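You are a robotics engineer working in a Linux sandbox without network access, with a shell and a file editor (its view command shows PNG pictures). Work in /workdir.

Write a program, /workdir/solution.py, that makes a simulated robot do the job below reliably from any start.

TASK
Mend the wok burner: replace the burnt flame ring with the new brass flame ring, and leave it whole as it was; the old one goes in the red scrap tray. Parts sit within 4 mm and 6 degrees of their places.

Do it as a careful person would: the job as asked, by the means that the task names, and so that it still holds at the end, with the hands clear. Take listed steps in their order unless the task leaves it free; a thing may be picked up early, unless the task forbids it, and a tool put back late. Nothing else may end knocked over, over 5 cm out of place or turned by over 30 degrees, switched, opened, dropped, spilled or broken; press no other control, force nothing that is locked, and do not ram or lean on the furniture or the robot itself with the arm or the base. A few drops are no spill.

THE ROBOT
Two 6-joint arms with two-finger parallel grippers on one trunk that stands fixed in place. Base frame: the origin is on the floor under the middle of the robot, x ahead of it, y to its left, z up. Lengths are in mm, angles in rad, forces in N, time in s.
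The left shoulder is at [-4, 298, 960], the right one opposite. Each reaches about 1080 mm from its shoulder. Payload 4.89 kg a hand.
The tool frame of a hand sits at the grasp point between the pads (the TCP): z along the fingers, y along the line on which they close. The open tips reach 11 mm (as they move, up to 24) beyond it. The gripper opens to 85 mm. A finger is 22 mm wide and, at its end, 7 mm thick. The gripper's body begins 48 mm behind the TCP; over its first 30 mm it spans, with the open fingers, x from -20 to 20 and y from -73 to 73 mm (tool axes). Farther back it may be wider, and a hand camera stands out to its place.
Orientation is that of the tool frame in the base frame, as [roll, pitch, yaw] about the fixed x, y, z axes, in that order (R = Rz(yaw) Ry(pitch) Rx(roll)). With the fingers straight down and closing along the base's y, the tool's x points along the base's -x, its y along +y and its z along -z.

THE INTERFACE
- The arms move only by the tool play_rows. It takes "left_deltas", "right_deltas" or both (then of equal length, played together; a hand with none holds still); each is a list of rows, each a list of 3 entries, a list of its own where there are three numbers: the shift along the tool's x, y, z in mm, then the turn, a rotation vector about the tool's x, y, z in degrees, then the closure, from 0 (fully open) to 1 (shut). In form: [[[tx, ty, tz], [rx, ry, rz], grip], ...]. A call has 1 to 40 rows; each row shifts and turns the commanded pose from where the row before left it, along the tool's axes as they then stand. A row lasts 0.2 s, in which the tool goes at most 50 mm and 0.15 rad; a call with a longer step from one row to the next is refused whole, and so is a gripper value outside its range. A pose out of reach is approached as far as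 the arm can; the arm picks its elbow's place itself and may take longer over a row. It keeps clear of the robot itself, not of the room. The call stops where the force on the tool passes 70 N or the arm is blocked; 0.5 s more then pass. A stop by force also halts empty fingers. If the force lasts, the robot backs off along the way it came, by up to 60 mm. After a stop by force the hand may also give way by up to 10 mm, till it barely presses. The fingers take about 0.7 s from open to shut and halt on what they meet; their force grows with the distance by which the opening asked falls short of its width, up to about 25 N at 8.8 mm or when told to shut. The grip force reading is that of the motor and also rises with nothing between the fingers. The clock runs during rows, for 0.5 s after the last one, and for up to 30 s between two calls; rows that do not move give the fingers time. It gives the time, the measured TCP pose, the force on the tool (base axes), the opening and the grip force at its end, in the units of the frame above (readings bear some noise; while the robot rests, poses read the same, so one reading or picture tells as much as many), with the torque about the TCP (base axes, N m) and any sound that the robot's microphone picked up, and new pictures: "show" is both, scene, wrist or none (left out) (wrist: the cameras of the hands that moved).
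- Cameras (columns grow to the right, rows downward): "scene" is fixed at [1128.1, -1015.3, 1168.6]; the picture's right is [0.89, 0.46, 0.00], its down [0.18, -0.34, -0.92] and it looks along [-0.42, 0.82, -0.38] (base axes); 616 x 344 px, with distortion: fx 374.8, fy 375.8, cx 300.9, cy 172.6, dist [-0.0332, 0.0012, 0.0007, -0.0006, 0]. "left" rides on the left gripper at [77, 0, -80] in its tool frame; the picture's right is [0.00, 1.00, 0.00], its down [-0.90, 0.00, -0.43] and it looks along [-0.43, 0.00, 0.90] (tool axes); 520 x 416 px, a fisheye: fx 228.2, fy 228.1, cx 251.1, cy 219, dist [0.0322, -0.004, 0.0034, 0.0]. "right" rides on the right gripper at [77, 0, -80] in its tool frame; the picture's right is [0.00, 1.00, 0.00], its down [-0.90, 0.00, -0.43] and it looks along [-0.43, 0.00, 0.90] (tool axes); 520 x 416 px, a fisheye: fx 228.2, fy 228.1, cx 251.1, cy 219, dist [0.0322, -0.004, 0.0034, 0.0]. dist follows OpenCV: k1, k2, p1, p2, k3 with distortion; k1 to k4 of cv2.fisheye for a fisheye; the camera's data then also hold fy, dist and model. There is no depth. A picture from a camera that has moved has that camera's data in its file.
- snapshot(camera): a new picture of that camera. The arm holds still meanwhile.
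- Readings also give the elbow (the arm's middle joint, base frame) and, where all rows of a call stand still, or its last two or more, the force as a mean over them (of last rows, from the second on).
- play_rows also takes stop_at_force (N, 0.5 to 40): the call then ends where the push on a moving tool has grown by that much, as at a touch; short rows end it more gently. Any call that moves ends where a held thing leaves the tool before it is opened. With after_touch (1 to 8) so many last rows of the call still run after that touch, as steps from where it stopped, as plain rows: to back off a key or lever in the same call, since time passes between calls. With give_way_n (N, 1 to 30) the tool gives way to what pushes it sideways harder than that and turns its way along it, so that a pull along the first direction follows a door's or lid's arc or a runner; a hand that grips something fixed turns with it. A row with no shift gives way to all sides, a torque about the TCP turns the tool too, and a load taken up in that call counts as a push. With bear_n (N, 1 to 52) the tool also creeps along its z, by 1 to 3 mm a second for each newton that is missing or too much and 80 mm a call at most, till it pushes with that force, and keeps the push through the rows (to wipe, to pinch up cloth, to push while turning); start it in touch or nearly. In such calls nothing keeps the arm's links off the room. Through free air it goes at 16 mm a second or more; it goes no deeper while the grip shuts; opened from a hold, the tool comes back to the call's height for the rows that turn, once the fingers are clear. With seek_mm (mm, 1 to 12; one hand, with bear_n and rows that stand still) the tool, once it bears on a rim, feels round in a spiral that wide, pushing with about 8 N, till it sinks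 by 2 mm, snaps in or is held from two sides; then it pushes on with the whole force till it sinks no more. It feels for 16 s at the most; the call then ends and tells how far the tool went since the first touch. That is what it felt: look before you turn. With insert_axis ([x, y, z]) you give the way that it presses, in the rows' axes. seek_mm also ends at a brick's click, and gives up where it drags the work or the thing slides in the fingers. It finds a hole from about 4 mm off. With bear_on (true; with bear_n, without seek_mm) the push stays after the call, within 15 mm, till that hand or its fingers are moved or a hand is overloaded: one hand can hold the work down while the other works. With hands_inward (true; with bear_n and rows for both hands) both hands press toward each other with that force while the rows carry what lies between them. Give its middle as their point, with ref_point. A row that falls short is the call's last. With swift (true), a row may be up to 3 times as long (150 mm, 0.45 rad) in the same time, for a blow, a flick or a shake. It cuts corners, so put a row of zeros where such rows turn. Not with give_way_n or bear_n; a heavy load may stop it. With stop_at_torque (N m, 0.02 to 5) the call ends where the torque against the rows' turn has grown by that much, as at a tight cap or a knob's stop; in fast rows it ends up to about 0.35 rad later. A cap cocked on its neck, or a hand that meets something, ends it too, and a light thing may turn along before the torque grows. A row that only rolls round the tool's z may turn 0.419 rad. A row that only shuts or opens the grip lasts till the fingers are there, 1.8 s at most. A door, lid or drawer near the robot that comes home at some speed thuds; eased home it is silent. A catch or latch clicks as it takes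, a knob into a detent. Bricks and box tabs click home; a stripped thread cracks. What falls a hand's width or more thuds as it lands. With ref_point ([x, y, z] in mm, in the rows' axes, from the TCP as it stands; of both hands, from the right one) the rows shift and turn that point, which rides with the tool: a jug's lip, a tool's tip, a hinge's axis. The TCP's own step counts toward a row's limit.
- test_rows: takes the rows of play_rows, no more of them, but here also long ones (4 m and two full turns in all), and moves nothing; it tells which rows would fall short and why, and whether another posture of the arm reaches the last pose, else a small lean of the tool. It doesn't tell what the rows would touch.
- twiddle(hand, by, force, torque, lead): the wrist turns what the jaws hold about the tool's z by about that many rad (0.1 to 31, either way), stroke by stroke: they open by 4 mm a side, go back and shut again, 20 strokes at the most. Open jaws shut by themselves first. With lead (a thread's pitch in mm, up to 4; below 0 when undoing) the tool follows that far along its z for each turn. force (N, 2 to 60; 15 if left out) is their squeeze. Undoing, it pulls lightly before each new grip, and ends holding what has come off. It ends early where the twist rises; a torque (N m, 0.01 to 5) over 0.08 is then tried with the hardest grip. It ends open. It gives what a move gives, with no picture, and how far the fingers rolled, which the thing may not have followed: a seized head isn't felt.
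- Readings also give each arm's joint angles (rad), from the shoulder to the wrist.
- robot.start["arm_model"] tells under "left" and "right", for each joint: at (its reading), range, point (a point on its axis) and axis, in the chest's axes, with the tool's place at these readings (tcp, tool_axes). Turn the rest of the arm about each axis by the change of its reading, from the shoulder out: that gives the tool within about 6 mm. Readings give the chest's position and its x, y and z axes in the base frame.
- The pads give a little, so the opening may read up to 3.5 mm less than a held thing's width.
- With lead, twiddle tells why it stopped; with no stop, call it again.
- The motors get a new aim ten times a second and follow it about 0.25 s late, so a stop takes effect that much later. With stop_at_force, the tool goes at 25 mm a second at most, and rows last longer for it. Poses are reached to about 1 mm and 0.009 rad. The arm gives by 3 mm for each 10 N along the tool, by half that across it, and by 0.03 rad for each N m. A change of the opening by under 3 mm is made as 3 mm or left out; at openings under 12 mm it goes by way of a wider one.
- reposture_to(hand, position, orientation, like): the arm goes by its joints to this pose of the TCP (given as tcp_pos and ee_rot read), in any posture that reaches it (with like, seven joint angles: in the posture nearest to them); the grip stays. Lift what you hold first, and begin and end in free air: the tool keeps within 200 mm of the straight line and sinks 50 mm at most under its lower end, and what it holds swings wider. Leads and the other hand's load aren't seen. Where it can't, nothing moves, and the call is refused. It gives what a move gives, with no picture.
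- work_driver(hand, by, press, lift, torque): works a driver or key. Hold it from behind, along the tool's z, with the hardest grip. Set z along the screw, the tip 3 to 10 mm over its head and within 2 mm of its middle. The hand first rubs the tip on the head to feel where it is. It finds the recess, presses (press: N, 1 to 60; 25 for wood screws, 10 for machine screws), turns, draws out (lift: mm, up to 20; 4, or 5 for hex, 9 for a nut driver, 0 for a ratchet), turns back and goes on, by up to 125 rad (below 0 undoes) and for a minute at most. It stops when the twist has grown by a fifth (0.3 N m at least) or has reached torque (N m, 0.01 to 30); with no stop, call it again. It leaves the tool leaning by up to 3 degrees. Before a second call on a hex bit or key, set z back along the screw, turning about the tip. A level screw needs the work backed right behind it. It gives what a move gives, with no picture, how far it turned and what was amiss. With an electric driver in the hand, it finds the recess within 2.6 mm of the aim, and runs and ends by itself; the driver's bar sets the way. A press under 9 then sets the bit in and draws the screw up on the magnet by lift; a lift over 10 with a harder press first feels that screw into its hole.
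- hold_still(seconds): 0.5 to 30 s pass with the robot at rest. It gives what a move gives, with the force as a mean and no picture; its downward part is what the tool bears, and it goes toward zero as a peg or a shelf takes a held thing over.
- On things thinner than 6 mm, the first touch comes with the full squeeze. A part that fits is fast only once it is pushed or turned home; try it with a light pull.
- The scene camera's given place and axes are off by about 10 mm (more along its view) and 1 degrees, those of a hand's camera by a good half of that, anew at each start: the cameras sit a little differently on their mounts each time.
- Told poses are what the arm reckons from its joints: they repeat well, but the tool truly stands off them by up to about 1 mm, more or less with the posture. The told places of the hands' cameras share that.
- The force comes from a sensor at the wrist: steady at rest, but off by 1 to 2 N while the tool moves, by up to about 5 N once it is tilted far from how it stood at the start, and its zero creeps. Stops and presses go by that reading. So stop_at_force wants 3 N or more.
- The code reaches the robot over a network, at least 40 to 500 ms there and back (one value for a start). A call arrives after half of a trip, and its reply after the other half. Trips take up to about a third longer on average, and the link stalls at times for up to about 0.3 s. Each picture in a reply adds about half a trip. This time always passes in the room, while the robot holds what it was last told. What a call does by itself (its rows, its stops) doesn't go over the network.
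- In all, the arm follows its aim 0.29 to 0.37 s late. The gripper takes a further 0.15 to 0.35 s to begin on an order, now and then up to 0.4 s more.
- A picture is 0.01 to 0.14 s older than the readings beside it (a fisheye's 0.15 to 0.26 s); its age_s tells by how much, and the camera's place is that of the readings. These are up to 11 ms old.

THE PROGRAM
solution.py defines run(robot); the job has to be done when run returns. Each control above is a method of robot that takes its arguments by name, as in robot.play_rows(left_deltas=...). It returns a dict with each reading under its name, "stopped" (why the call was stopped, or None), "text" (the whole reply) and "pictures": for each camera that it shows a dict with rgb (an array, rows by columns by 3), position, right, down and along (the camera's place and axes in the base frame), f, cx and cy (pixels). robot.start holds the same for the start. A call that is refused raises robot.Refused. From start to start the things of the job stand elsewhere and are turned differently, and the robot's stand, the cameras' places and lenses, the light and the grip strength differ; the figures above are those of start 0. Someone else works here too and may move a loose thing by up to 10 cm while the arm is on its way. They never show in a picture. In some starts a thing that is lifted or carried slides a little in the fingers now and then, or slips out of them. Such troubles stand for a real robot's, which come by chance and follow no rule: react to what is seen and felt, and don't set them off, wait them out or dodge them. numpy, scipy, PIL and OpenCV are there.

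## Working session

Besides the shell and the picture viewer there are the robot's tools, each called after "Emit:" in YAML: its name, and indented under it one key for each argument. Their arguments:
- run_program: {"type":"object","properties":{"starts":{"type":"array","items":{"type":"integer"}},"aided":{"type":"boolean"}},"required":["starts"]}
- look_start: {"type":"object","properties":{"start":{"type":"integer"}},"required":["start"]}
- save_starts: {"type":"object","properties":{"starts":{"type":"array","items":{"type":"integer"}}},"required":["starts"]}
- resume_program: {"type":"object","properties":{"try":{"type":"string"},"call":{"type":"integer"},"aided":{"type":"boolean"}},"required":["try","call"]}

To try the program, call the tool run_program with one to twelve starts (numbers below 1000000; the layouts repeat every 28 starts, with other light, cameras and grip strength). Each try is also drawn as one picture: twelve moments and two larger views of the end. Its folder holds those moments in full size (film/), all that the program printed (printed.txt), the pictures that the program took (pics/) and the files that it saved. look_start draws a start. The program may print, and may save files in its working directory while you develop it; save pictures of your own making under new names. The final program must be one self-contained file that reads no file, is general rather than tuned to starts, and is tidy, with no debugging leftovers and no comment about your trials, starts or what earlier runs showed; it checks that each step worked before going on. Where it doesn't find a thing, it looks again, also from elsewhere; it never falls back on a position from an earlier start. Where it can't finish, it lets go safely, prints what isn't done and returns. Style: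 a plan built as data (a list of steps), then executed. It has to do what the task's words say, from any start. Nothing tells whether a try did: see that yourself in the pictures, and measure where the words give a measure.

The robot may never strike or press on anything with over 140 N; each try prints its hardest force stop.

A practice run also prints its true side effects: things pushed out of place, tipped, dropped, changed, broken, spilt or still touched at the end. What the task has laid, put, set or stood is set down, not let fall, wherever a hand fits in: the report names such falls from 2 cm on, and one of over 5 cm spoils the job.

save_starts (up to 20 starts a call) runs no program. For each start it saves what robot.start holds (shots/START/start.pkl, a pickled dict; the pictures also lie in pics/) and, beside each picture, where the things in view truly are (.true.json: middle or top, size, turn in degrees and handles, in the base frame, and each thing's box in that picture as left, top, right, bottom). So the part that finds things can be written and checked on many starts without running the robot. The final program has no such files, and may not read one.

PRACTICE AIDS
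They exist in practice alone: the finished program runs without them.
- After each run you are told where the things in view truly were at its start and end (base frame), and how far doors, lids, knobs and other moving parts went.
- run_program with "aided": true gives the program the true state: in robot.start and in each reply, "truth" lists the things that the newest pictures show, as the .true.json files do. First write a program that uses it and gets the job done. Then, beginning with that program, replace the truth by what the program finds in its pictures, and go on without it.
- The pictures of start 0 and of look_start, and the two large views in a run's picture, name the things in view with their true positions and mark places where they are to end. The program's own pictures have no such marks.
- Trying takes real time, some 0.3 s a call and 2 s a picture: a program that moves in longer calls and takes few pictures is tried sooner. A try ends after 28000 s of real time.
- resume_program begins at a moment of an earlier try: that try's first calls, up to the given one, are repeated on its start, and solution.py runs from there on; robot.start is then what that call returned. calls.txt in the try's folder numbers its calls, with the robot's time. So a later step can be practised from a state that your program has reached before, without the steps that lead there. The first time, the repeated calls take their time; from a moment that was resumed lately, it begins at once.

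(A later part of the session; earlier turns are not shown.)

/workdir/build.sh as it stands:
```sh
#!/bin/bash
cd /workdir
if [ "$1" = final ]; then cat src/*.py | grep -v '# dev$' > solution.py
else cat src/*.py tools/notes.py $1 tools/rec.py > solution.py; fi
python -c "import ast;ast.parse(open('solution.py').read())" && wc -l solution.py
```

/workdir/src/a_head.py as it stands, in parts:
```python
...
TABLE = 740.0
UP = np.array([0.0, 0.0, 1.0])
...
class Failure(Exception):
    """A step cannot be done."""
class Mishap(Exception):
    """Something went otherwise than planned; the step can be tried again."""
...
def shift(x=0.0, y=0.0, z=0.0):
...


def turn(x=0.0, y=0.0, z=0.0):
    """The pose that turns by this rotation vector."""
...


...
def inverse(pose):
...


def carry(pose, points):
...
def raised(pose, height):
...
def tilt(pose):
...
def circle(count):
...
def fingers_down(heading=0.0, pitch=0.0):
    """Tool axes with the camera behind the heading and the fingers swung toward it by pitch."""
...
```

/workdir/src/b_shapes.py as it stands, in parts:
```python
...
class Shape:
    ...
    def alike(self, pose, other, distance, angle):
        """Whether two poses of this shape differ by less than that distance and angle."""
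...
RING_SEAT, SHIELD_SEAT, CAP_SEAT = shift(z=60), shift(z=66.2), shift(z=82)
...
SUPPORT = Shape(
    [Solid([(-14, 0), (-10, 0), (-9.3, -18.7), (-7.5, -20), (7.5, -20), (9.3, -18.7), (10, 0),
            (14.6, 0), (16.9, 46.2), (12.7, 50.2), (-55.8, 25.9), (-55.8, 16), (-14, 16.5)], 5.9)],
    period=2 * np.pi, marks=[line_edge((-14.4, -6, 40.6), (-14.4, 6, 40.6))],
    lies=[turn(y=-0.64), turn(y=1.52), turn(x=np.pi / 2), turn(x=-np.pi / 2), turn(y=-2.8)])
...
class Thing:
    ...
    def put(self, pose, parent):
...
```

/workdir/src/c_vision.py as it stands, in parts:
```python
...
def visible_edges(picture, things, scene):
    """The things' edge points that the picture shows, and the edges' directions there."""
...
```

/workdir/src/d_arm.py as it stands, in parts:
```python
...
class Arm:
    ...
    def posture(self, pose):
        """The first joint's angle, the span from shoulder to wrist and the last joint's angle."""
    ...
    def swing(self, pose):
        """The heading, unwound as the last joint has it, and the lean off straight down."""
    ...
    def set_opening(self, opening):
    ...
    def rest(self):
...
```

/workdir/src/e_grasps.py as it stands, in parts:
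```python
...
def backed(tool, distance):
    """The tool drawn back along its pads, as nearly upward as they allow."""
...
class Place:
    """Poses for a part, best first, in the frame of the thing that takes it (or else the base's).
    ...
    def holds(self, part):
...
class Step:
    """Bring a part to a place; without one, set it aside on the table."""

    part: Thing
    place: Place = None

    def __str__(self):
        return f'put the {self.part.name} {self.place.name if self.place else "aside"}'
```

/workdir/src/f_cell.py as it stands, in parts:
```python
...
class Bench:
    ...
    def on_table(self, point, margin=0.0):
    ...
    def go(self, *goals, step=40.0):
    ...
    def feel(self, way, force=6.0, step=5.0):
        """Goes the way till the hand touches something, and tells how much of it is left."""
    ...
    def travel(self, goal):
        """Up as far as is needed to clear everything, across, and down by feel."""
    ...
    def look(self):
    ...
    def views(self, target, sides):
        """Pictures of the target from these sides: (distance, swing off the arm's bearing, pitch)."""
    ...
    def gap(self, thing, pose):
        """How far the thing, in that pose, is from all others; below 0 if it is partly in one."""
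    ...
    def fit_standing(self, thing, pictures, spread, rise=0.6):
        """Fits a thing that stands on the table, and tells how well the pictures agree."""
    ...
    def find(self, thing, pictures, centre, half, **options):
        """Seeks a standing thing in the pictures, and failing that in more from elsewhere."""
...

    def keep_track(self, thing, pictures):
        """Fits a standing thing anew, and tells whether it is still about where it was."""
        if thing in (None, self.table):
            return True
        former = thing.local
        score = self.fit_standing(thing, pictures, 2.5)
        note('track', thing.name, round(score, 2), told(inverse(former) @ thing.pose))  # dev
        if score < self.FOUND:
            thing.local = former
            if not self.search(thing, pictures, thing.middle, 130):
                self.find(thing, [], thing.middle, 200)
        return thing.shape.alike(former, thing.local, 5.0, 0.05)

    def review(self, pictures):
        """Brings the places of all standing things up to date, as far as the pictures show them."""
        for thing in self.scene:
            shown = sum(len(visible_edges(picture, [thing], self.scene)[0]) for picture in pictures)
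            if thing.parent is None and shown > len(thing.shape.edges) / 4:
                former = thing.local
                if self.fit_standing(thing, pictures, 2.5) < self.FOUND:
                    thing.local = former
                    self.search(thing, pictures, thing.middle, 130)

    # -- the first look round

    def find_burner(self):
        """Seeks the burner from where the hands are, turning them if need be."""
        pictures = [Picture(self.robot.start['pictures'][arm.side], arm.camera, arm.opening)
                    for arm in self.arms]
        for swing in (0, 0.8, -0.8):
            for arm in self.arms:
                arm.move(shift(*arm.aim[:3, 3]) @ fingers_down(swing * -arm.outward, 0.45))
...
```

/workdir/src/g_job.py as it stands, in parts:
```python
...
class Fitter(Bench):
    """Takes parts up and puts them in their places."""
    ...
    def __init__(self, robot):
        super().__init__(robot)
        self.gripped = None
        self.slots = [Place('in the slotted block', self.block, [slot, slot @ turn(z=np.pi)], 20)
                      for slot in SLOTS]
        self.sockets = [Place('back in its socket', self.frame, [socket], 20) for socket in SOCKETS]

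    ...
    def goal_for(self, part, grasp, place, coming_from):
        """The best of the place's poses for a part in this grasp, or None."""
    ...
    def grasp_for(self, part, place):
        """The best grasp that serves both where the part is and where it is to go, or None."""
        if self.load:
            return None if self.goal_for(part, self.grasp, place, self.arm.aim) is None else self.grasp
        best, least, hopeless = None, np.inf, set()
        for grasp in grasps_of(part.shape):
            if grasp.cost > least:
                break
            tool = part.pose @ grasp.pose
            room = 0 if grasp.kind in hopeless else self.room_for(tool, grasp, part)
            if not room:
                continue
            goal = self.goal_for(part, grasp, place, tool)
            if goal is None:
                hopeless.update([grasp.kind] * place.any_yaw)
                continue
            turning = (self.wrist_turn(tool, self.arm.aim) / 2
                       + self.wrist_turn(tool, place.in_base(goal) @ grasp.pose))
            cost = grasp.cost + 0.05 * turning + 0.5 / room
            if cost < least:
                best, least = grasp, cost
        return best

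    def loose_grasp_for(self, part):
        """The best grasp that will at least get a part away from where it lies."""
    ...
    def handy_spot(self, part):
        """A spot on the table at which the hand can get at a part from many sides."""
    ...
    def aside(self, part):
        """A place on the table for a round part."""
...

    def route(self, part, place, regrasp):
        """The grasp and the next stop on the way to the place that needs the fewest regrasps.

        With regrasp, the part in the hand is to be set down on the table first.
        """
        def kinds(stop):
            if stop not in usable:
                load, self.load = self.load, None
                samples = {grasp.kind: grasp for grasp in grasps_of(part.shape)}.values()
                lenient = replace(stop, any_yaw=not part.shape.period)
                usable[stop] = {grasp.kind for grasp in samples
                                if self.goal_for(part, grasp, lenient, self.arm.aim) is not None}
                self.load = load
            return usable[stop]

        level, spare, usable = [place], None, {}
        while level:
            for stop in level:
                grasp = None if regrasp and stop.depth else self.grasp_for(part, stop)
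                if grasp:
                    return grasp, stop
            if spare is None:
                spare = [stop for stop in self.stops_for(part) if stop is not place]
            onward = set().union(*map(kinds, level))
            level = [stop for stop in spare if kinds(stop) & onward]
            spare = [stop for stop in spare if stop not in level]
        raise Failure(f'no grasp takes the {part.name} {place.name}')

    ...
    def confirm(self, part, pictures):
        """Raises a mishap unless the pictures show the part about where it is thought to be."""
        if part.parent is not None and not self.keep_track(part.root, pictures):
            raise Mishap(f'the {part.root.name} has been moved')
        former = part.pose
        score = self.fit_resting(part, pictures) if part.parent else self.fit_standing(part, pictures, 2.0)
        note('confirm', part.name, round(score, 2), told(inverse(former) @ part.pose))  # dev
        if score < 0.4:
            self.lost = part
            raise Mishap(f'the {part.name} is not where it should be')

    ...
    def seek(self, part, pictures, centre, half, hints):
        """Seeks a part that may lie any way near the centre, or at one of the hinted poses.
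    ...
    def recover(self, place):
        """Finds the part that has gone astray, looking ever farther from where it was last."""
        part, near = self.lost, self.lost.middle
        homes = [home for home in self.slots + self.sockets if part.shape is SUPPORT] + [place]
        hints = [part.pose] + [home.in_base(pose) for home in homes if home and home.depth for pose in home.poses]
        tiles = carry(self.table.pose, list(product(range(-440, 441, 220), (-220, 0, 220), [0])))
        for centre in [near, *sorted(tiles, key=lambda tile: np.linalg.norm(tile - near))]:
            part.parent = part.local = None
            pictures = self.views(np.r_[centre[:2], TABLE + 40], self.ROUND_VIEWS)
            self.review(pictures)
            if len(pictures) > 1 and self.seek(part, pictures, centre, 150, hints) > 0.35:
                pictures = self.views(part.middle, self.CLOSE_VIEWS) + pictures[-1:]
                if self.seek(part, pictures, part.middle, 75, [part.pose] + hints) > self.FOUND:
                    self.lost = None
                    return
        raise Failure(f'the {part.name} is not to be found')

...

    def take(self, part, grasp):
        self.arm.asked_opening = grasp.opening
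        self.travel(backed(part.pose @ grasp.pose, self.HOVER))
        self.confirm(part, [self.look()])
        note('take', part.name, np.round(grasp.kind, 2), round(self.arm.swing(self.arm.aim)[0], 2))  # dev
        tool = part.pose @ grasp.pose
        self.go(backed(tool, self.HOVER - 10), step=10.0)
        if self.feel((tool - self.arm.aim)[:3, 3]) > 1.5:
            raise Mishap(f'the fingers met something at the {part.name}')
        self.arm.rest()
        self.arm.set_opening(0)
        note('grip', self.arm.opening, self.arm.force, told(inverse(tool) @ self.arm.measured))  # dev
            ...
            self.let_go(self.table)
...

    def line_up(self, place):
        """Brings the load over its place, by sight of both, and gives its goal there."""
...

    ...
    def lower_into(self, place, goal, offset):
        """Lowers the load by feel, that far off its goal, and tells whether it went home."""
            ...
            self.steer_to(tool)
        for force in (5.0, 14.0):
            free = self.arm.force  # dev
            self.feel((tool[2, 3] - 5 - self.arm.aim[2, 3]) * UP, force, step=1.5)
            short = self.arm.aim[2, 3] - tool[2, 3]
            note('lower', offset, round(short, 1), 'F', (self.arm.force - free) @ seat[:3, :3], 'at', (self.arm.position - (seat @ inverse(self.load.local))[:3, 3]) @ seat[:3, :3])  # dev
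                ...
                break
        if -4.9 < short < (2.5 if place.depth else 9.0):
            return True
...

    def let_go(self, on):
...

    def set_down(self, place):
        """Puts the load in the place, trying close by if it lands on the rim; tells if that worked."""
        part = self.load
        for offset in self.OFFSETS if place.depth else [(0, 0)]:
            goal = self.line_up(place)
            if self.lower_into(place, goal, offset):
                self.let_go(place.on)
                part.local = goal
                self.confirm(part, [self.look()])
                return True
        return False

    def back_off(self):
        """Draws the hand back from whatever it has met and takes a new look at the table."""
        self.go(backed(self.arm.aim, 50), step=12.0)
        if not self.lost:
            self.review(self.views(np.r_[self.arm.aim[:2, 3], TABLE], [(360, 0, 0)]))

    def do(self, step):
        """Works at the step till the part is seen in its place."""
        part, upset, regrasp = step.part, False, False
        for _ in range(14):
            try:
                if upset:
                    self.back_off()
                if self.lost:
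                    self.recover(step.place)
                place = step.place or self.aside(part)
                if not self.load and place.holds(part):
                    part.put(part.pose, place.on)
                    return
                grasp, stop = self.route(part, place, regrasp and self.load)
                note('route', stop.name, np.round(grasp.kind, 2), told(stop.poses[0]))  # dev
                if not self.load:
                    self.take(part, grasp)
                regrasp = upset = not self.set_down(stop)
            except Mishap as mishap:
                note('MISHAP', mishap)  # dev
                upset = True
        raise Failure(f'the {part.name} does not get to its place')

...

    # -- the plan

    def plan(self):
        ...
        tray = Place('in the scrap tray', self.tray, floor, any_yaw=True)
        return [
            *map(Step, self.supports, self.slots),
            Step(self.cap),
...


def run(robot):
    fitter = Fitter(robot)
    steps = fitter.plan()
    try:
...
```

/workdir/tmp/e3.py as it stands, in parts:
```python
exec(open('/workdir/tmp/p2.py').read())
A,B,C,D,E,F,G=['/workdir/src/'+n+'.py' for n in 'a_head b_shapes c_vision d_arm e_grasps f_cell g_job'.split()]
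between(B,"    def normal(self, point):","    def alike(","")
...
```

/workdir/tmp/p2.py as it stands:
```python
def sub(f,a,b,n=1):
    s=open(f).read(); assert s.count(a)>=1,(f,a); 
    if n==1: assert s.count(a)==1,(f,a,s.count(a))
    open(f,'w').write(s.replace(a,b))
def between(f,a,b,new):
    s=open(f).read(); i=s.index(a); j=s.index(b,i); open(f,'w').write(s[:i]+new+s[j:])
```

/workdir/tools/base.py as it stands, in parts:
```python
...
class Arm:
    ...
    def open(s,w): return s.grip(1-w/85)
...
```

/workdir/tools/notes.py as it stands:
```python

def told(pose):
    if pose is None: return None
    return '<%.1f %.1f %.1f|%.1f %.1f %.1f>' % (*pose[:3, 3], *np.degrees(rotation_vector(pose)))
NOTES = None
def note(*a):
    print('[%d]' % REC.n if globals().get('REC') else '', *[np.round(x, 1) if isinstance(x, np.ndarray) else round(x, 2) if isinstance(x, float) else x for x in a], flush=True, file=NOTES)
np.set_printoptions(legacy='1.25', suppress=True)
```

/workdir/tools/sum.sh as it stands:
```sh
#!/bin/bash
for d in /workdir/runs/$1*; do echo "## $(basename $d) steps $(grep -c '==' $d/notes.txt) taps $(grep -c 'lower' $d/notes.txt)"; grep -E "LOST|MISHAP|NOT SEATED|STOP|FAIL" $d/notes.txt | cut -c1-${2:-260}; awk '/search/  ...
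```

View /workdir/tmp/a.png

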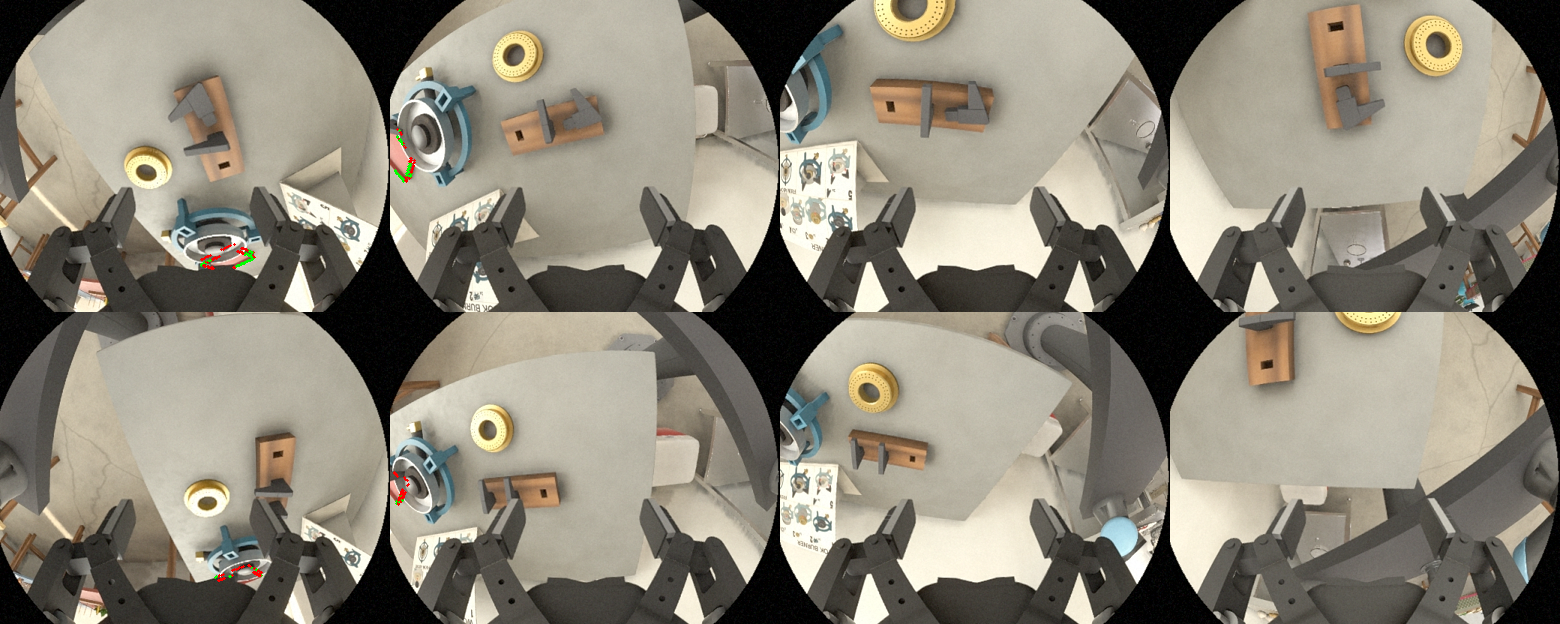

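```bash
cd /workdir && cat > tmp/e4.py <<'EOF'
exec(open('/workdir/tmp/p2.py').read())
A,B,C,D,E,F,G=['/workdir/src/'+n+'.py' for n in 'a_head b_shapes c_vision d_arm e_grasps f_cell g_job'.split()]
between(F,"    def keep_track(","    # -- the first look round",'''    def keep_track(self, thing, pictures):
        """Fits a standing thing anew or else seeks it, and tells whether it was where expected."""
        if thing in (None, self.table):
            return True
        former = thing.local
        score = self.fit_standing(thing, pictures, 2.5)
        note('track', thing.name, round(score, 2), told(inverse(former) @ thing.pose))  # dev
        if score < self.FOUND:
            thing.local = former
            self.find(thing, [], thing.middle, 170)
        return score >= self.FOUND and thing.shape.alike(former, thing.local, 5.0, 0.05)

    def review(self, pictures):
        """Seeks each standing thing that the pictures should show, but do not."""
        for thing in self.scene:
            shown = sum(len(visible_edges(picture, [thing], self.scene)[0]) for picture in pictures)
            if thing.parent is None and shown > len(thing.shape.edges) / 3:
                with suppress(Failure):
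                    self.keep_track(thing, pictures)

''')
sub(G,"        self.gripped = None\n","        self.gripped, self.true_hold = None, False\n")
between(G,"    def route(","        def kinds(",'''    def route(self, part, place):
        """The grasp and the next stop on the way to the place that needs the fewest regrasps."""
''')
sub(G,"grasp = None if regrasp and stop.depth else self.grasp_for(part, stop)","grasp = self.grasp_for(part, stop)")
sub(G,"        raise Failure(f'no grasp takes the {part.name} {place.name}')","        return None, None")
sub(G,'''        if self.load:
            return None if self.goal_for(part, self.grasp, place, self.arm.aim) is None else self.grasp
''','''        if self.load:
            serves = ((self.true_hold or not place.depth)
                      and self.goal_for(part, self.grasp, place, self.arm.aim) is not None)
            return self.grasp if serves else None
''')
sub(G,'''            if len(pictures) > 1 and self.seek(part, pictures, centre, 150, hints) > 0.35:
                pictures = self.views(part.middle, self.CLOSE_VIEWS) + pictures[-1:]
                if self.seek(part, pictures, part.middle, 75, [part.pose] + hints) > self.FOUND:
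''','''            if len(pictures) > 2 and self.seek(part, pictures, centre, 150, hints) > 0.35:
                pictures = (pictures + self.views(part.middle, self.CLOSE_VIEWS))[-5:]
                if self.seek(part, pictures, part.middle, 75, [part.pose] + hints) > 0.41:
''')
sub(G,'''        if score < 0.4:
            self.lost = part''','''        if score < (0.3 if part.parent is self.table else 0.4):
            self.lost = part''')
between(G,"    def take(self","    def line_up(",'''    def way_out(self, part):
        """The shift that gets a part clear: straight up, unless it has fallen under something."""
        def room(way):
            gaps = [self.gap(part, shift(*share * way) @ part.pose) for share in (0.25, 0.5, 0.75, 1)]
            return min(*gaps, self.gap(part, shift(*way + 25 * UP) @ part.pose), -1.5)

        ways = [carry(turn(z=a), (far, 0, up)) for far, up in ((15, 25), (35, 12)) for a in circle(12)]
        return 30 * UP if part.parent not in (None, self.table) else max([30 * UP, *ways], key=room)

    def take(self, part, grasp):
        self.arm.asked_opening = grasp.opening
        self.travel(backed(part.pose @ grasp.pose, self.HOVER))
        self.confirm(part, [self.look()])
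        note('take', part.name, grasp.kind and np.round(grasp.kind, 2), round(grasp.width), round(self.arm.swing(self.arm.aim)[0], 2))  # dev
        tool, way_out = part.pose @ grasp.pose, self.way_out(part)
        self.go(backed(tool, self.HOVER - 10), step=10.0)
        if self.feel((tool - self.arm.aim)[:3, 3]) > 1.5:
            self.lost = part
            raise Mishap(f'the fingers met something at the {part.name}')
        self.arm.rest()
        self.arm.set_opening(0)
        note('grip', self.arm.opening, self.arm.force, told(inverse(tool) @ self.arm.measured), way_out)  # dev
        if not -(4 if grasp.kind else grasp.width / 2) < self.arm.opening - grasp.width < 3:
            self.arm.set_opening(grasp.opening)
            self.lost = part
            raise Mishap(f'the fingers missed the {part.name}')
        miss = (tool[:3, 3] - self.arm.position) @ tool[:3, :3] * (1, 0, 1)
        self.load, self.gripped = part, shift(*miss) @ inverse(grasp.pose)
        self.grasp = grasp if grasp.kind else replace(grasp, width=self.arm.opening)
        self.true_hold = bool(grasp.kind)
        part.parent, part.local = self.hand, self.gripped
        if self.feel(way_out, force=25.0) > 1:
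            self.feel((tool - self.arm.aim)[:3, 3] - UP, force=40.0)
            self.let_go(self.table)
            self.lost = part
            raise Mishap(f'the {part.name} is stuck')

''')
sub(G,'''        for force in (5.0, 14.0):
            free = self.arm.force  # dev
            self.feel((tool[2, 3] - 5 - self.arm.aim[2, 3]) * UP, force, step=1.5)
''','''        beyond, slack = (5, 2.5) if place.depth else (25, 9 if self.true_hold else 37)
        for force in (5.0, 14.0):
            free = self.arm.force  # dev
            self.feel((tool[2, 3] - beyond - self.arm.aim[2, 3]) * UP, force, step=1.5)
''')
sub(G,"        if -4.9 < short < (2.5 if place.depth else 9.0):","        if 0.1 - beyond < short < slack:")
between(G,"    def set_down(","    # -- the plan",'''    def set_down(self, place):
        """Puts the load in the place, trying close by if it lands on the rim."""
        part = self.load
        for offset in self.OFFSETS if place.depth else [(0, 0)]:
            goal = self.line_up(place)
            if self.lower_into(place, goal, offset):
                self.let_go(place.on)
                part.local = goal
                self.confirm(part, [self.look()])
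                return
        self.true_hold = False
        raise Mishap(f'the {part.name} does not go down into its place')

    def lay_down(self):
        """Sets the load on the table as it hangs, and leaves it to settle."""
        part, spot = self.load, self.handy_spot(self.load)
        heading = self.arm.swing(self.arm.aim)[0] - self.arm.posture(self.arm.aim)[0]
        tool = shift(*spot + 150 * UP) @ fingers_down()
        tool = tool @ turn(z=-heading - self.arm.posture(tool)[0])
        self.travel(shift(*(spot - carry(tool @ part.local, part.shape.middle))[:2]) @ tool)
        self.feel(-150 * UP)
        self.let_go(self.table)
        self.lost = part

    def back_off(self):
        """Draws the hand back from whatever it has met and takes a new look at the table."""
        self.go(backed(self.arm.aim, 50), step=12.0)
        if not self.lost:
            self.review(self.views(np.r_[self.arm.aim[:2, 3], TABLE], [(360, 0, 0)]))

    def advance(self, part, place):
        """Brings the part to its place, or to somewhere from which that can be done."""
        grasp, stop = self.route(part, place)
        note('route', stop and stop.name, grasp and grasp.kind and np.round(grasp.kind, 2), stop and told(stop.poses[0]))  # dev
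        if not self.load:
            self.take(part, grasp or self.loose_grasp_for(part))
        elif not stop:
            self.lay_down()
        if stop:
            self.set_down(stop)

    def do(self, step):
        """Works at the step till the part is seen in its place."""
        part, upset, unseen = step.part, False, step.look_first
        for _ in range(20):
            try:
                if upset:
                    self.back_off()
                if self.lost:
                    self.recover(step.place)
                elif unseen:
                    self.confirm(part, self.views(part.middle, self.CLOSE_VIEWS[1:3]))
                upset = unseen = False
                place = step.place or self.aside(part)
                if not self.load and place.holds(part):
                    part.put(part.pose, place.on)
                    return
                self.advance(part, place)
            except Mishap as mishap:
                note('MISHAP', mishap)  # dev
                upset = True
        raise Failure(f'the {part.name} does not get to its place')

    def withdraw(self):
        """Sets down whatever is still in the hand and takes the hand clear."""
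        for _ in range(3):
            with suppress(Failure, Mishap, self.robot.Refused):
                if self.load:
                    self.lay_down()
                if self.arm:
                    self.go(raised(self.arm.aim, max(TABLE + 260 - self.arm.aim[2, 3], 1)))
                return

''')
between(G,"        return [\n            *map(Step","\n\ndef run(",'''        taking_apart = [*map(Step, self.supports, self.slots), Step(self.cap), Step(self.shield)]
        swapping = [Step(self.burnt_ring, tray),
                    Step(self.brass_ring, Place('on the burner', frame, [RING_SEAT], 7, any_yaw=True))]
        putting_together = [Step(self.shield, Place('back on the burner', frame, [SHIELD_SEAT], 16)),
                            Step(self.cap, Place('back on the burner', frame, [CAP_SEAT], 9)),
                            *map(Step, self.supports[::-1], self.sockets[::-1])]
        checking = [replace(step, look_first=True) for step in swapping[:1] + putting_together[1:]]
        return taking_apart + swapping + putting_together + checking
''')
between(E,'''    """Bring a part to a place; without''',"    def __str__",'''    """Bring a part to a place; without one, set it aside on the table.

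    With look_first, the part should be there already, and is moved only if it is not.
    """

    part: Thing
    place: Place = None
    look_first: bool = False

''')
sub(E,"        return f'put the {self.part.name} {self.place.name if self.place else \"aside\"}'","        verb = 'see' if self.look_first else 'put'\n        return f'{verb} the {self.part.name} {self.place.name if self.place else \"aside\"}'")
EOF
python tmp/e4.py && grep -n "regrasp\|width == 12" src/*.py; sed -n '/def route/,/return None, None/p' src/g_job.py
```

```text
src/g_job.py:129:        """The grasp and the next stop on the way to the place that needs the fewest regrasps."""
src/g_job.py:180:        spread = (1, 0.5, 2, 0.004, 0.03, 0.004) if self.grasp.width == 12 else (2, 1, 2, 0.04, 0.04, 0.01)
    def route(self, part, place):
        """The grasp and the next stop on the way to the place that needs the fewest regrasps."""
        def kinds(stop):
            if stop not in usable:
                load, self.load = self.load, None
                samples = {grasp.kind: grasp for grasp in grasps_of(part.shape)}.values()
                lenient = replace(stop, any_yaw=not part.shape.period)
                usable[stop] = {grasp.kind for grasp in samples
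                                if self.goal_for(part, grasp, lenient, self.arm.aim) is not None}
                self.load = load
            return usable[stop]

        level, spare, usable = [place], None, {}
        while level:
            for stop in level:
                grasp = self.grasp_for(part, stop)
                if grasp:
                    return grasp, stop
            if spare is None:
                spare = [stop for stop in self.stops_for(part) if stop is not place]
            onward = set().union(*map(kinds, level))
            level = [stop for stop in spare if kinds(stop) & onward]
            spare = [stop for stop in spare if stop not in level]
        return None, None
```

```bash
cd /workdir && cat > tmp/e5.py <<'EOF'
exec(open('/workdir/tmp/p2.py').read())
A,B,C,D,E,F,G=['/workdir/src/'+n+'.py' for n in 'a_head b_shapes c_vision d_arm e_grasps f_cell g_job'.split()]
sub(F,'''        former = thing.local
        score = self.fit_standing(thing, pictures, 2.5)
''','''        former, tool, opening = thing.local, self.arm.aim, self.arm.asked_opening
        score = self.fit_standing(thing, pictures, 2.5)
''')
sub(F,'''        return score >= self.FOUND and thing.shape.alike(former, thing.local, 5.0, 0.05)
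''','''        unmoved = thing.shape.alike(former, thing.local, 5.0, 0.05)
        if unmoved and score < self.FOUND:
            self.arm.asked_opening = opening
            self.travel(tool)
        return unmoved
''')
sub(G,"        spread = (1, 0.5, 2, 0.004, 0.03, 0.004) if self.grasp.width == 12 else (2, 1, 2, 0.04, 0.04, 0.01)\n",
"        by_faces = part.shape is SUPPORT and self.grasp.width < 14\n        spread = (1, 0.5, 2, 0.004, 0.03, 0.004) if by_faces else (2, 1, 2, 0.04, 0.04, 0.01)\n")
sub(G,'''            self.lost = part
            raise Mishap(f'the fingers met''','''            raise Mishap(f'the fingers met''')
sub(G,'''            self.lost = part
            raise Mishap(f'the fingers missed''','''            raise Mishap(f'the fingers missed''')
sub(G,'''                upset = unseen = False
                place = step.place or self.aside(part)
                if not self.load and place.holds(part):
                    part.put(part.pose, place.on)
                    return
                self.advance(part, place)
            except Mishap as mishap:
                note('MISHAP', mishap)  # dev
                upset = True
''','''                upset = unseen = False
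                if not self.load and step.is_done():
                    part.put(part.pose, step.place and step.place.on)
                    return
                self.advance(part, step.place or self.aside(part))
            except Mishap as mishap:
                note('MISHAP', mishap)  # dev
                upset = True
                if part.parent is self.table:
                    self.lost = part
''')
sub(E,"    def __str__(self):\n        verb",'''    def is_done(self):
        if self.place:
            return self.place.holds(self.part)
        return self.part.parent is None and tilt(self.part.pose) < 0.1

    def __str__(self):
        verb''')
EOF
python tmp/e5.py
cat > tmp/moved.py <<'EOF'

# dev: makes the program believe a thing to be elsewhere, as if it had been moved
import random as _random
MV = dict(rng=None, armed=False)
_take0, _line0, _do0 = Fitter.take, Fitter.line_up, Fitter.do
def corrupt(self, thing):
    rng = MV['rng']
    if thing is None or thing is self.table or not MV['armed'] or rng.random() > 0.5: return
    if thing is self.frame and rng.random() > 0.3: return
    for _ in range(40):
        a, d = rng.uniform(0, 6.28), rng.uniform(15, 100)
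        pose = shift(d * np.cos(a), d * np.sin(a)) @ thing.pose @ turn(z=rng.uniform(-0.4, 0.4))
        if self.gap(thing, pose) > 10 and self.on_table(pose[:3, 3], thing.shape.radius) and np.linalg.norm((pose[:3, 3] - self.arm.base)[:2]) < np.linalg.norm((thing.pose[:3, 3] - self.arm.base)[:2]) + 10:
            note('INJECT moved', thing.name, told(thing.pose), '->', told(pose)); thing.local = pose; MV['armed'] = False
            return
def take(self, part, grasp):
    corrupt(self, part.root); return _take0(self, part, grasp)
def line_up(self, place):
    corrupt(self, place.on); return _line0(self, place)
def do(self, step):
    if MV['rng'] is None: MV['rng'] = _random.Random(int(self.frame.pose[0, 3] * 1000))
    MV['armed'] = MV['rng'].random() < 0.8
    return _do0(self, step)
Fitter.take, Fitter.line_up, Fitter.do = take, line_up, do
EOF
sed -i 's/grep -E "LOST|/grep -E "INJECT|LOST|/' tools/sum.sh
./build.sh
```

```text
1742 solution.py
```

Emit:
run_program:
  starts: [50,38,52,46,47,48,49,51]

```text
start 50: the program ran to its end; ended at 618 s after 314 calls; force stops 0; side effects: none; picture: runs/021_start50/film.png
truly, at the start (base frame, mm): wok burner frame middle [783.0, 354.0, 782.0], turned -3.0 degrees; wind shield middle [783.0, 363.0, 821.0], turned -3.0 degrees; brass flame ring middle [539.0, 244.0, 751.0], turned -67.0 degrees; burner cap middle [783.0, 363.0, 826.0], turned -3.0 degrees; pan support middle [788.0, 447.0, 840.0], turned 87.0 degrees; pan support middle [708.0, 325.0, 840.0], turned -153.0 degrees; pan support middle [854.0, 316.0, 840.0], turned -33.0 degrees; burnt flame ring middle [783.0, 363.0, 811.0], turned -3.0 degrees; red scrap tray top [1024.0, 334.0, 744.0], turned -20.0 degrees; leaflet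 middle [675.0, 657.0, 873.0], turned -8.0 degrees; slotted block middle [490.0, 400.0, 753.0], turned 0.0 degrees
truly, at the end (base frame, mm): wok burner frame middle [783.0, 354.0, 782.0], turned -3.0 degrees; wind shield middle [782.0, 363.0, 821.0], turned -4.0 degrees; brass flame ring middle [783.0, 362.0, 811.0], turned -70.0 degrees; burner cap middle [784.0, 362.0, 826.0], turned -2.0 degrees; pan support middle [788.0, 447.0, 840.0], turned 87.0 degrees; pan support middle [708.0, 325.0, 840.0], turned -153.0 degrees; pan support middle [854.0, 316.0, 840.0], turned -33.0 degrees; burnt flame ring middle [1024.0, 332.0, 755.0], turned -5.0 degrees; red scrap tray top [1024.0, 334.0, 744.0], turned -20.0 degrees; leaflet middle [675.0, 657.0, 873.0], turned -8.0 degrees; red scrap tray middle [1024.0, 334.0, 751.0], turned -20.0 degrees; slotted block middle [490.0, 400.0, 753.0], turned 0.0 degrees
real 963 cpu 39 calls 314

start 38: the program ran to its end; ended at 581 s after 308 calls; force stops 0; side effects: none; picture: runs/021_start38/film.png
truly, at the start (base frame, mm): wok burner frame middle [848.0, -232.0, 782.0], turned -59.0 degrees; wind shield middle [856.0, -227.0, 821.0], turned -59.0 degrees; brass flame ring middle [593.0, -84.0, 751.0], turned 169.0 degrees; burner cap middle [856.0, -227.0, 826.0], turned -59.0 degrees; pan support middle [928.0, -184.0, 840.0], turned 31.0 degrees; pan support middle [782.0, -186.0, 840.0], turned 151.0 degrees; pan support middle [857.0, -312.0, 840.0], turned -89.0 degrees; burnt flame ring middle [856.0, -227.0, 811.0], turned -59.0 degrees; red scrap tray top [1001.0, -483.0, 744.0], turned -34.0 degrees; slotted block middle [700.0, 7.0, 753.0], turned -45.0 degrees
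truly, at the end (base frame, mm): wok burner frame middle [848.0, -232.0, 782.0], turned -59.0 degrees; wind shield middle [856.0, -226.0, 821.0], turned -60.0 degrees; brass flame ring middle [855.0, -227.0, 811.0], turned 168.0 degrees; burner cap middle [856.0, -227.0, 826.0], turned -59.0 degrees; pan support middle [927.0, -184.0, 840.0], turned 31.0 degrees; pan support middle [782.0, -186.0, 840.0], turned 151.0 degrees; pan support middle [857.0, -311.0, 840.0], turned -90.0 degrees; burnt flame ring middle [1000.0, -483.0, 755.0], turned -63.0 degrees; red scrap tray top [1001.0, -483.0, 744.0], turned -34.0 degrees; leaflet middle [1122.0, -38.0, 873.0], turned -39.0 degrees; red scrap tray middle [1001.0, -483.0, 751.0], turned -34.0 degrees; slotted block middle [700.0, 7.0, 753.0], turned -45.0 degrees
real 887 cpu 37 calls 308

start 52: the program ran to its end; ended at 805 s after 344 calls; force stops 0; side effects: none; picture: runs/021_start52/film.png
truly, at the start (base frame, mm): wok burner frame middle [752.0, -379.0, 782.0], turned -52.0 degrees; wind shield middle [759.0, -374.0, 821.0], turned -52.0 degrees; brass flame ring middle [545.0, -265.0, 751.0], turned 177.0 degrees; burner cap middle [759.0, -374.0, 826.0], turned -52.0 degrees; pan support middle [825.0, -321.0, 840.0], turned 38.0 degrees; pan support middle [680.0, -342.0, 840.0], turned 158.0 degrees; pan support middle [771.0, -457.0, 840.0], turned -82.0 degrees; burnt flame ring middle [759.0, -374.0, 811.0], turned -52.0 degrees; red scrap tray top [943.0, -570.0, 744.0], turned -15.0 degrees; slotted block middle [629.0, -134.0, 753.0], turned -45.0 degrees
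truly, at the end (base frame, mm): wok burner frame middle [752.0, -379.0, 782.0], turned -52.0 degrees; wind shield middle [760.0, -374.0, 821.0], turned -51.0 degrees; brass flame ring middle [759.0, -374.0, 811.0], turned 171.0 degrees; burner cap middle [759.0, -373.0, 826.0], turned 10.0 degrees; pan support middle [825.0, -320.0, 840.0], turned 38.0 degrees; pan support middle [681.0, -343.0, 840.0], turned 159.0 degrees; pan support middle [772.0, -458.0, 840.0], turned -82.0 degrees; burnt flame ring middle [943.0, -568.0, 755.0], turned -45.0 degrees; red scrap tray top [943.0, -570.0, 744.0], turned -15.0 degrees; leaflet middle [1070.0, -211.0, 873.0], turned -33.0 degrees; red scrap tray middle [943.0, -570.0, 751.0], turned -15.0 degrees; slotted block middle [629.0, -135.0, 753.0], turned -45.0 degrees
real 1091 cpu 43 calls 344

start 46: the program ran to its end; ended at 592 s after 306 calls; force stops 0; side effects: none; picture: runs/021_start46/film.png
truly, at the start (base frame, mm): wok burner frame middle [823.0, -265.0, 782.0], turned -47.0 degrees; wind shield middle [829.0, -259.0, 821.0], turned -47.0 degrees; brass flame ring middle [625.0, -161.0, 751.0], turned -110.0 degrees; burner cap middle [829.0, -259.0, 826.0], turned -47.0 degrees; pan support middle [892.0, -202.0, 840.0], turned 43.0 degrees; pan support middle [749.0, -234.0, 840.0], turned 163.0 degrees; pan support middle [848.0, -341.0, 840.0], turned -77.0 degrees; burnt flame ring middle [829.0, -259.0, 811.0], turned -47.0 degrees; red scrap tray top [1018.0, -412.0, 744.0], turned -69.0 degrees; slotted block middle [700.0, 7.0, 753.0], turned -45.0 degrees
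truly, at the end (base frame, mm): wok burner frame middle [823.0, -265.0, 782.0], turned -47.0 degrees; wind shield middle [830.0, -259.0, 821.0], turned -47.0 degrees; brass flame ring middle [829.0, -259.0, 811.0], turned -112.0 degrees; burner cap middle [830.0, -258.0, 826.0], turned -47.0 degrees; pan support middle [892.0, -201.0, 840.0], turned 43.0 degrees; pan support middle [749.0, -234.0, 840.0], turned 163.0 degrees; pan support middle [848.0, -342.0, 840.0], turned -78.0 degrees; burnt flame ring middle [1017.0, -413.0, 755.0], turned -40.0 degrees; red scrap tray top [1018.0, -412.0, 744.0], turned -69.0 degrees; leaflet middle [1103.0, -75.0, 873.0], turned -65.0 degrees; red scrap tray middle [1018.0, -412.0, 751.0], turned -69.0 degrees; slotted block middle [700.0, 7.0, 753.0], turned -45.0 degrees
real 864 cpu 39 calls 306

start 47: the program ran to its end; ended at 646 s after 306 calls; force stops 0; side effects: none; picture: runs/021_start47/film.png
truly, at the start (base frame, mm): wok burner frame middle [813.0, -314.0, 782.0], turned -45.0 degrees; wind shield middle [820.0, -307.0, 821.0], turned -45.0 degrees; brass flame ring middle [557.0, -243.0, 751.0], turned -129.0 degrees; burner cap middle [820.0, -307.0, 826.0], turned -45.0 degrees; pan support middle [879.0, -247.0, 840.0], turned 45.0 degrees; pan support middle [738.0, -286.0, 840.0], turned 165.0 degrees; pan support middle [842.0, -389.0, 840.0], turned -75.0 degrees; burnt flame ring middle [820.0, -307.0, 811.0], turned -45.0 degrees; red scrap tray top [1001.0, -493.0, 744.0], turned -63.0 degrees; slotted block middle [629.0, -64.0, 753.0], turned -45.0 degrees
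truly, at the end (base frame, mm): wok burner frame middle [813.0, -314.0, 782.0], turned -45.0 degrees; wind shield middle [820.0, -307.0, 821.0], turned -45.0 degrees; brass flame ring middle [820.0, -307.0, 811.0], turned -129.0 degrees; burner cap middle [820.0, -307.0, 826.0], turned -44.0 degrees; pan support middle [880.0, -247.0, 840.0], turned 45.0 degrees; pan support middle [737.0, -286.0, 840.0], turned 165.0 degrees; pan support middle [842.0, -389.0, 840.0], turned -75.0 degrees; burnt flame ring middle [1001.0, -492.0, 755.0], turned -32.0 degrees; red scrap tray top [1001.0, -493.0, 744.0], turned -63.0 degrees; leaflet middle [1005.0, -119.0, 873.0], turned -45.0 degrees; red scrap tray middle [1001.0, -493.0, 751.0], turned -63.0 degrees; slotted block middle [629.0, -64.0, 753.0], turned -45.0 degrees
real 939 cpu 44 calls 306

start 48: the program ran to its end; ended at 645 s after 306 calls; force stops 0; side effects: none; picture: runs/021_start48/film.png
truly, at the start (base frame, mm): wok burner frame middle [764.0, -348.0, 782.0], turned -37.0 degrees; wind shield middle [769.0, -341.0, 821.0], turned -37.0 degrees; brass flame ring middle [492.0, -201.0, 751.0], turned -146.0 degrees; burner cap middle [769.0, -341.0, 826.0], turned -37.0 degrees; pan support middle [820.0, -274.0, 840.0], turned 53.0 degrees; pan support middle [686.0, -331.0, 840.0], turned 173.0 degrees; pan support middle [802.0, -419.0, 840.0], turned -67.0 degrees; burnt flame ring middle [769.0, -341.0, 811.0], turned -37.0 degrees; red scrap tray top [910.0, -548.0, 744.0], turned -43.0 degrees; slotted block middle [629.0, -134.0, 753.0], turned -45.0 degrees
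truly, at the end (base frame, mm): wok burner frame middle [764.0, -348.0, 782.0], turned -37.0 degrees; wind shield middle [769.0, -341.0, 821.0], turned -37.0 degrees; brass flame ring middle [769.0, -341.0, 811.0], turned -153.0 degrees; burner cap middle [769.0, -341.0, 826.0], turned -37.0 degrees; pan support middle [821.0, -273.0, 840.0], turned 53.0 degrees; pan support middle [686.0, -331.0, 840.0], turned 173.0 degrees; pan support middle [802.0, -420.0, 840.0], turned -67.0 degrees; burnt flame ring middle [911.0, -546.0, 755.0], turned -43.0 degrees; red scrap tray top [910.0, -548.0, 744.0], turned -43.0 degrees; leaflet middle [970.0, -100.0, 873.0], turned -47.0 degrees; red scrap tray middle [910.0, -548.0, 751.0], turned -43.0 degrees; slotted block middle [629.0, -134.0, 753.0], turned -45.0 degrees
real 935 cpu 37 calls 306

start 49: the program ran to its end; ended at 689 s after 318 calls; force stops 0; side effects: none; picture: runs/021_start49/film.png
truly, at the start (base frame, mm): wok burner frame middle [753.0, -384.0, 782.0], turned -43.0 degrees; wind shield middle [759.0, -378.0, 821.0], turned -43.0 degrees; brass flame ring middle [533.0, -259.0, 751.0], turned 145.0 degrees; burner cap middle [759.0, -378.0, 826.0], turned -43.0 degrees; pan support middle [817.0, -316.0, 840.0], turned 47.0 degrees; pan support middle [676.0, -359.0, 840.0], turned 167.0 degrees; pan support middle [783.0, -459.0, 840.0], turned -73.0 degrees; burnt flame ring middle [759.0, -378.0, 811.0], turned -43.0 degrees; red scrap tray top [970.0, -524.0, 744.0], turned -62.0 degrees; slotted block middle [629.0, -134.0, 753.0], turned -45.0 degrees
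truly, at the end (base frame, mm): wok burner frame middle [753.0, -384.0, 782.0], turned -43.0 degrees; wind shield middle [759.0, -378.0, 821.0], turned -43.0 degrees; brass flame ring middle [759.0, -378.0, 811.0], turned 147.0 degrees; burner cap middle [759.0, -378.0, 826.0], turned -43.0 degrees; pan support middle [817.0, -317.0, 840.0], turned 47.0 degrees; pan support middle [676.0, -359.0, 840.0], turned 167.0 degrees; pan support middle [783.0, -460.0, 840.0], turned -73.0 degrees; burnt flame ring middle [973.0, -525.0, 755.0], turned -47.0 degrees; red scrap tray top [970.0, -524.0, 744.0], turned -62.0 degrees; leaflet middle [1066.0, -276.0, 873.0], turned -39.0 degrees; red scrap tray middle [970.0, -524.0, 751.0], turned -62.0 degrees; slotted block middle [629.0, -134.0, 753.0], turned -45.0 degrees
real 950 cpu 38 calls 318

start 51: the program ran to its end; ended at 697 s after 308 calls; force stops 0; side effects: none; picture: runs/021_start51/film.png
truly, at the start (base frame, mm): wok burner frame middle [789.0, -345.0, 782.0], turned -31.0 degrees; wind shield middle [793.0, -338.0, 821.0], turned -31.0 degrees; brass flame ring middle [503.0, -238.0, 751.0], turned 73.0 degrees; burner cap middle [793.0, -338.0, 826.0], turned -31.0 degrees; pan support middle [836.0, -265.0, 840.0], turned 59.0 degrees; pan support middle [709.0, -337.0, 840.0], turned 179.0 degrees; pan support middle [835.0, -411.0, 840.0], turned -61.0 degrees; burnt flame ring middle [793.0, -338.0, 811.0], turned -31.0 degrees; red scrap tray top [993.0, -521.0, 744.0], turned -32.0 degrees; slotted block middle [629.0, -134.0, 753.0], turned -45.0 degrees
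truly, at the end (base frame, mm): wok burner frame middle [789.0, -345.0, 782.0], turned -31.0 degrees; wind shield middle [793.0, -337.0, 821.0], turned -30.0 degrees; brass flame ring middle [794.0, -338.0, 811.0], turned 72.0 degrees; burner cap middle [793.0, -337.0, 826.0], turned -31.0 degrees; pan support middle [837.0, -265.0, 840.0], turned 59.0 degrees; pan support middle [708.0, -337.0, 840.0], turned 179.0 degrees; pan support middle [835.0, -412.0, 840.0], turned -61.0 degrees; burnt flame ring middle [993.0, -518.0, 755.0], turned -32.0 degrees; red scrap tray top [993.0, -521.0, 744.0], turned -32.0 degrees; leaflet middle [1093.0, -177.0, 873.0], turned -45.0 degrees; red scrap tray middle [993.0, -521.0, 751.0], turned -32.0 degrees; slotted block middle [629.0, -134.0, 753.0], turned -45.0 degrees
real 945 cpu 39 calls 308
```

```bash
cd /workdir; tools/sum.sh 021 200; grep -v "try " runs/021_start52/notes.txt | sed -n '/cap aside/,/shield aside/p' | cut -c1-200;  grep -v "try " runs/021_start52/notes.txt | tail -18 | cut -c1-200
```

```text
## 021_start38 steps 17 taps 12
## 021_start46 steps 17 taps 12
## 021_start47 steps 17 taps 12
## 021_start48 steps 17 taps 12
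## 021_start49 steps 17 taps 12
[3] 4.5 STOP ["right hand out of reach, approached as far as the arm can: row 4 (row 4: the arm would meet the robot's body; short by 0.0 mm and 0.07 rad)"]
[294] MISHAP the scrap tray has been moved
## 021_start50 steps 17 taps 12
## 021_start51 steps 17 taps 12
## 021_start52 steps 17 taps 14
[203] 471.7 STOP ['stopped in row 4 (right hand): the held thing left the tool; the commanded pose is now the measured one']
[204] LOST burner cap 0.0 [ 779.4 -198.6  870.1]
[204] MISHAP the burner cap slipped from the fingers
[88] == put the burner cap aside
[88] route aside [0] <779.4 -198.8 749.0|0.0 0.0 0.0>
[90] track burner frame 0.79 <-0.2 0.1 0.2|0.1 0.1 -0.1>
[90] confirm burner cap 0.79 <0.2 0.2 0.1|0.3 0.0 0.0>
[90] take burner cap [0] 52 -2.47
[94] grip 52.1 [ 0.2  0.5 -0.5] <-0.2 0.2 0.6|-0.2 -0.1 -0.0> [ 0.  0. 30.]
[99] held burner cap 1 50.1 0.8 <-0.2 0.0 0.1|-0.4 -0.6 0.0>
[101] held burner cap 2 50.3 0.8 <-0.1 -0.0 -0.1|-1.0 -0.1 0.0>
[104] lower (0, 0) -0.1 F [-0.1  0.5  1.8] at [ 0.1 -0.6  0.3]
[107] confirm burner cap 0.76 <0.1 -0.4 0.0|-0.0 0.0 0.0>
[107] == put the wind shield aside
[320] lower (0, 0) -0.0 F [-0.4 -0.7  0.5] at [0.7 0.3 0.3]
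[323] track burner frame 0.84 <-0.2 -0.1 -0.1|-0.1 0.0 0.0>
[323] confirm pan support 1 0.65 <0.7 0.1 0.5|-0.4 -0.0 -0.1>
[323] == see the burnt flame ring in the scrap tray
[327] track scrap tray 0.56 <-0.3 -1.1 -0.2|-0.1 -0.1 0.0>
[327] confirm burnt flame ring 0.79 <-1.2 0.5 0.2|0.1 -0.4 -0.0>
[327] == see the burner cap back on the burner
[331] track burner frame 0.77 <0.0 0.1 -0.2|-0.0 -0.1 -0.1>
[331] confirm burner cap 0.9 <0.2 -0.1 0.3|0.0 -0.5 -0.0>
[331] == see the pan support 3 back in its socket
[335] track burner frame 0.75 <0.3 -0.0 -0.3|-0.0 0.0 0.0>
[335] confirm pan support 3 0.71 <0.8 -0.9 -0.1|-2.0 -0.9 -1.0>
[335] == see the pan support 2 back in its socket
[339] track burner frame 0.78 <-0.1 -0.2 0.3|-0.0 0.0 0.1>
[339] confirm pan support 2 0.72 <-0.0 -0.4 -0.0|-0.4 0.2 0.3>
[339] == see the pan support 1 back in its socket
[343] track burner frame 0.77 <-0.3 0.2 -0.4|0.1 0.1 -0.1>
[343] confirm pan support 1 0.57 <0.4 -0.4 0.5|-1.0 -0.7 -0.4>
```

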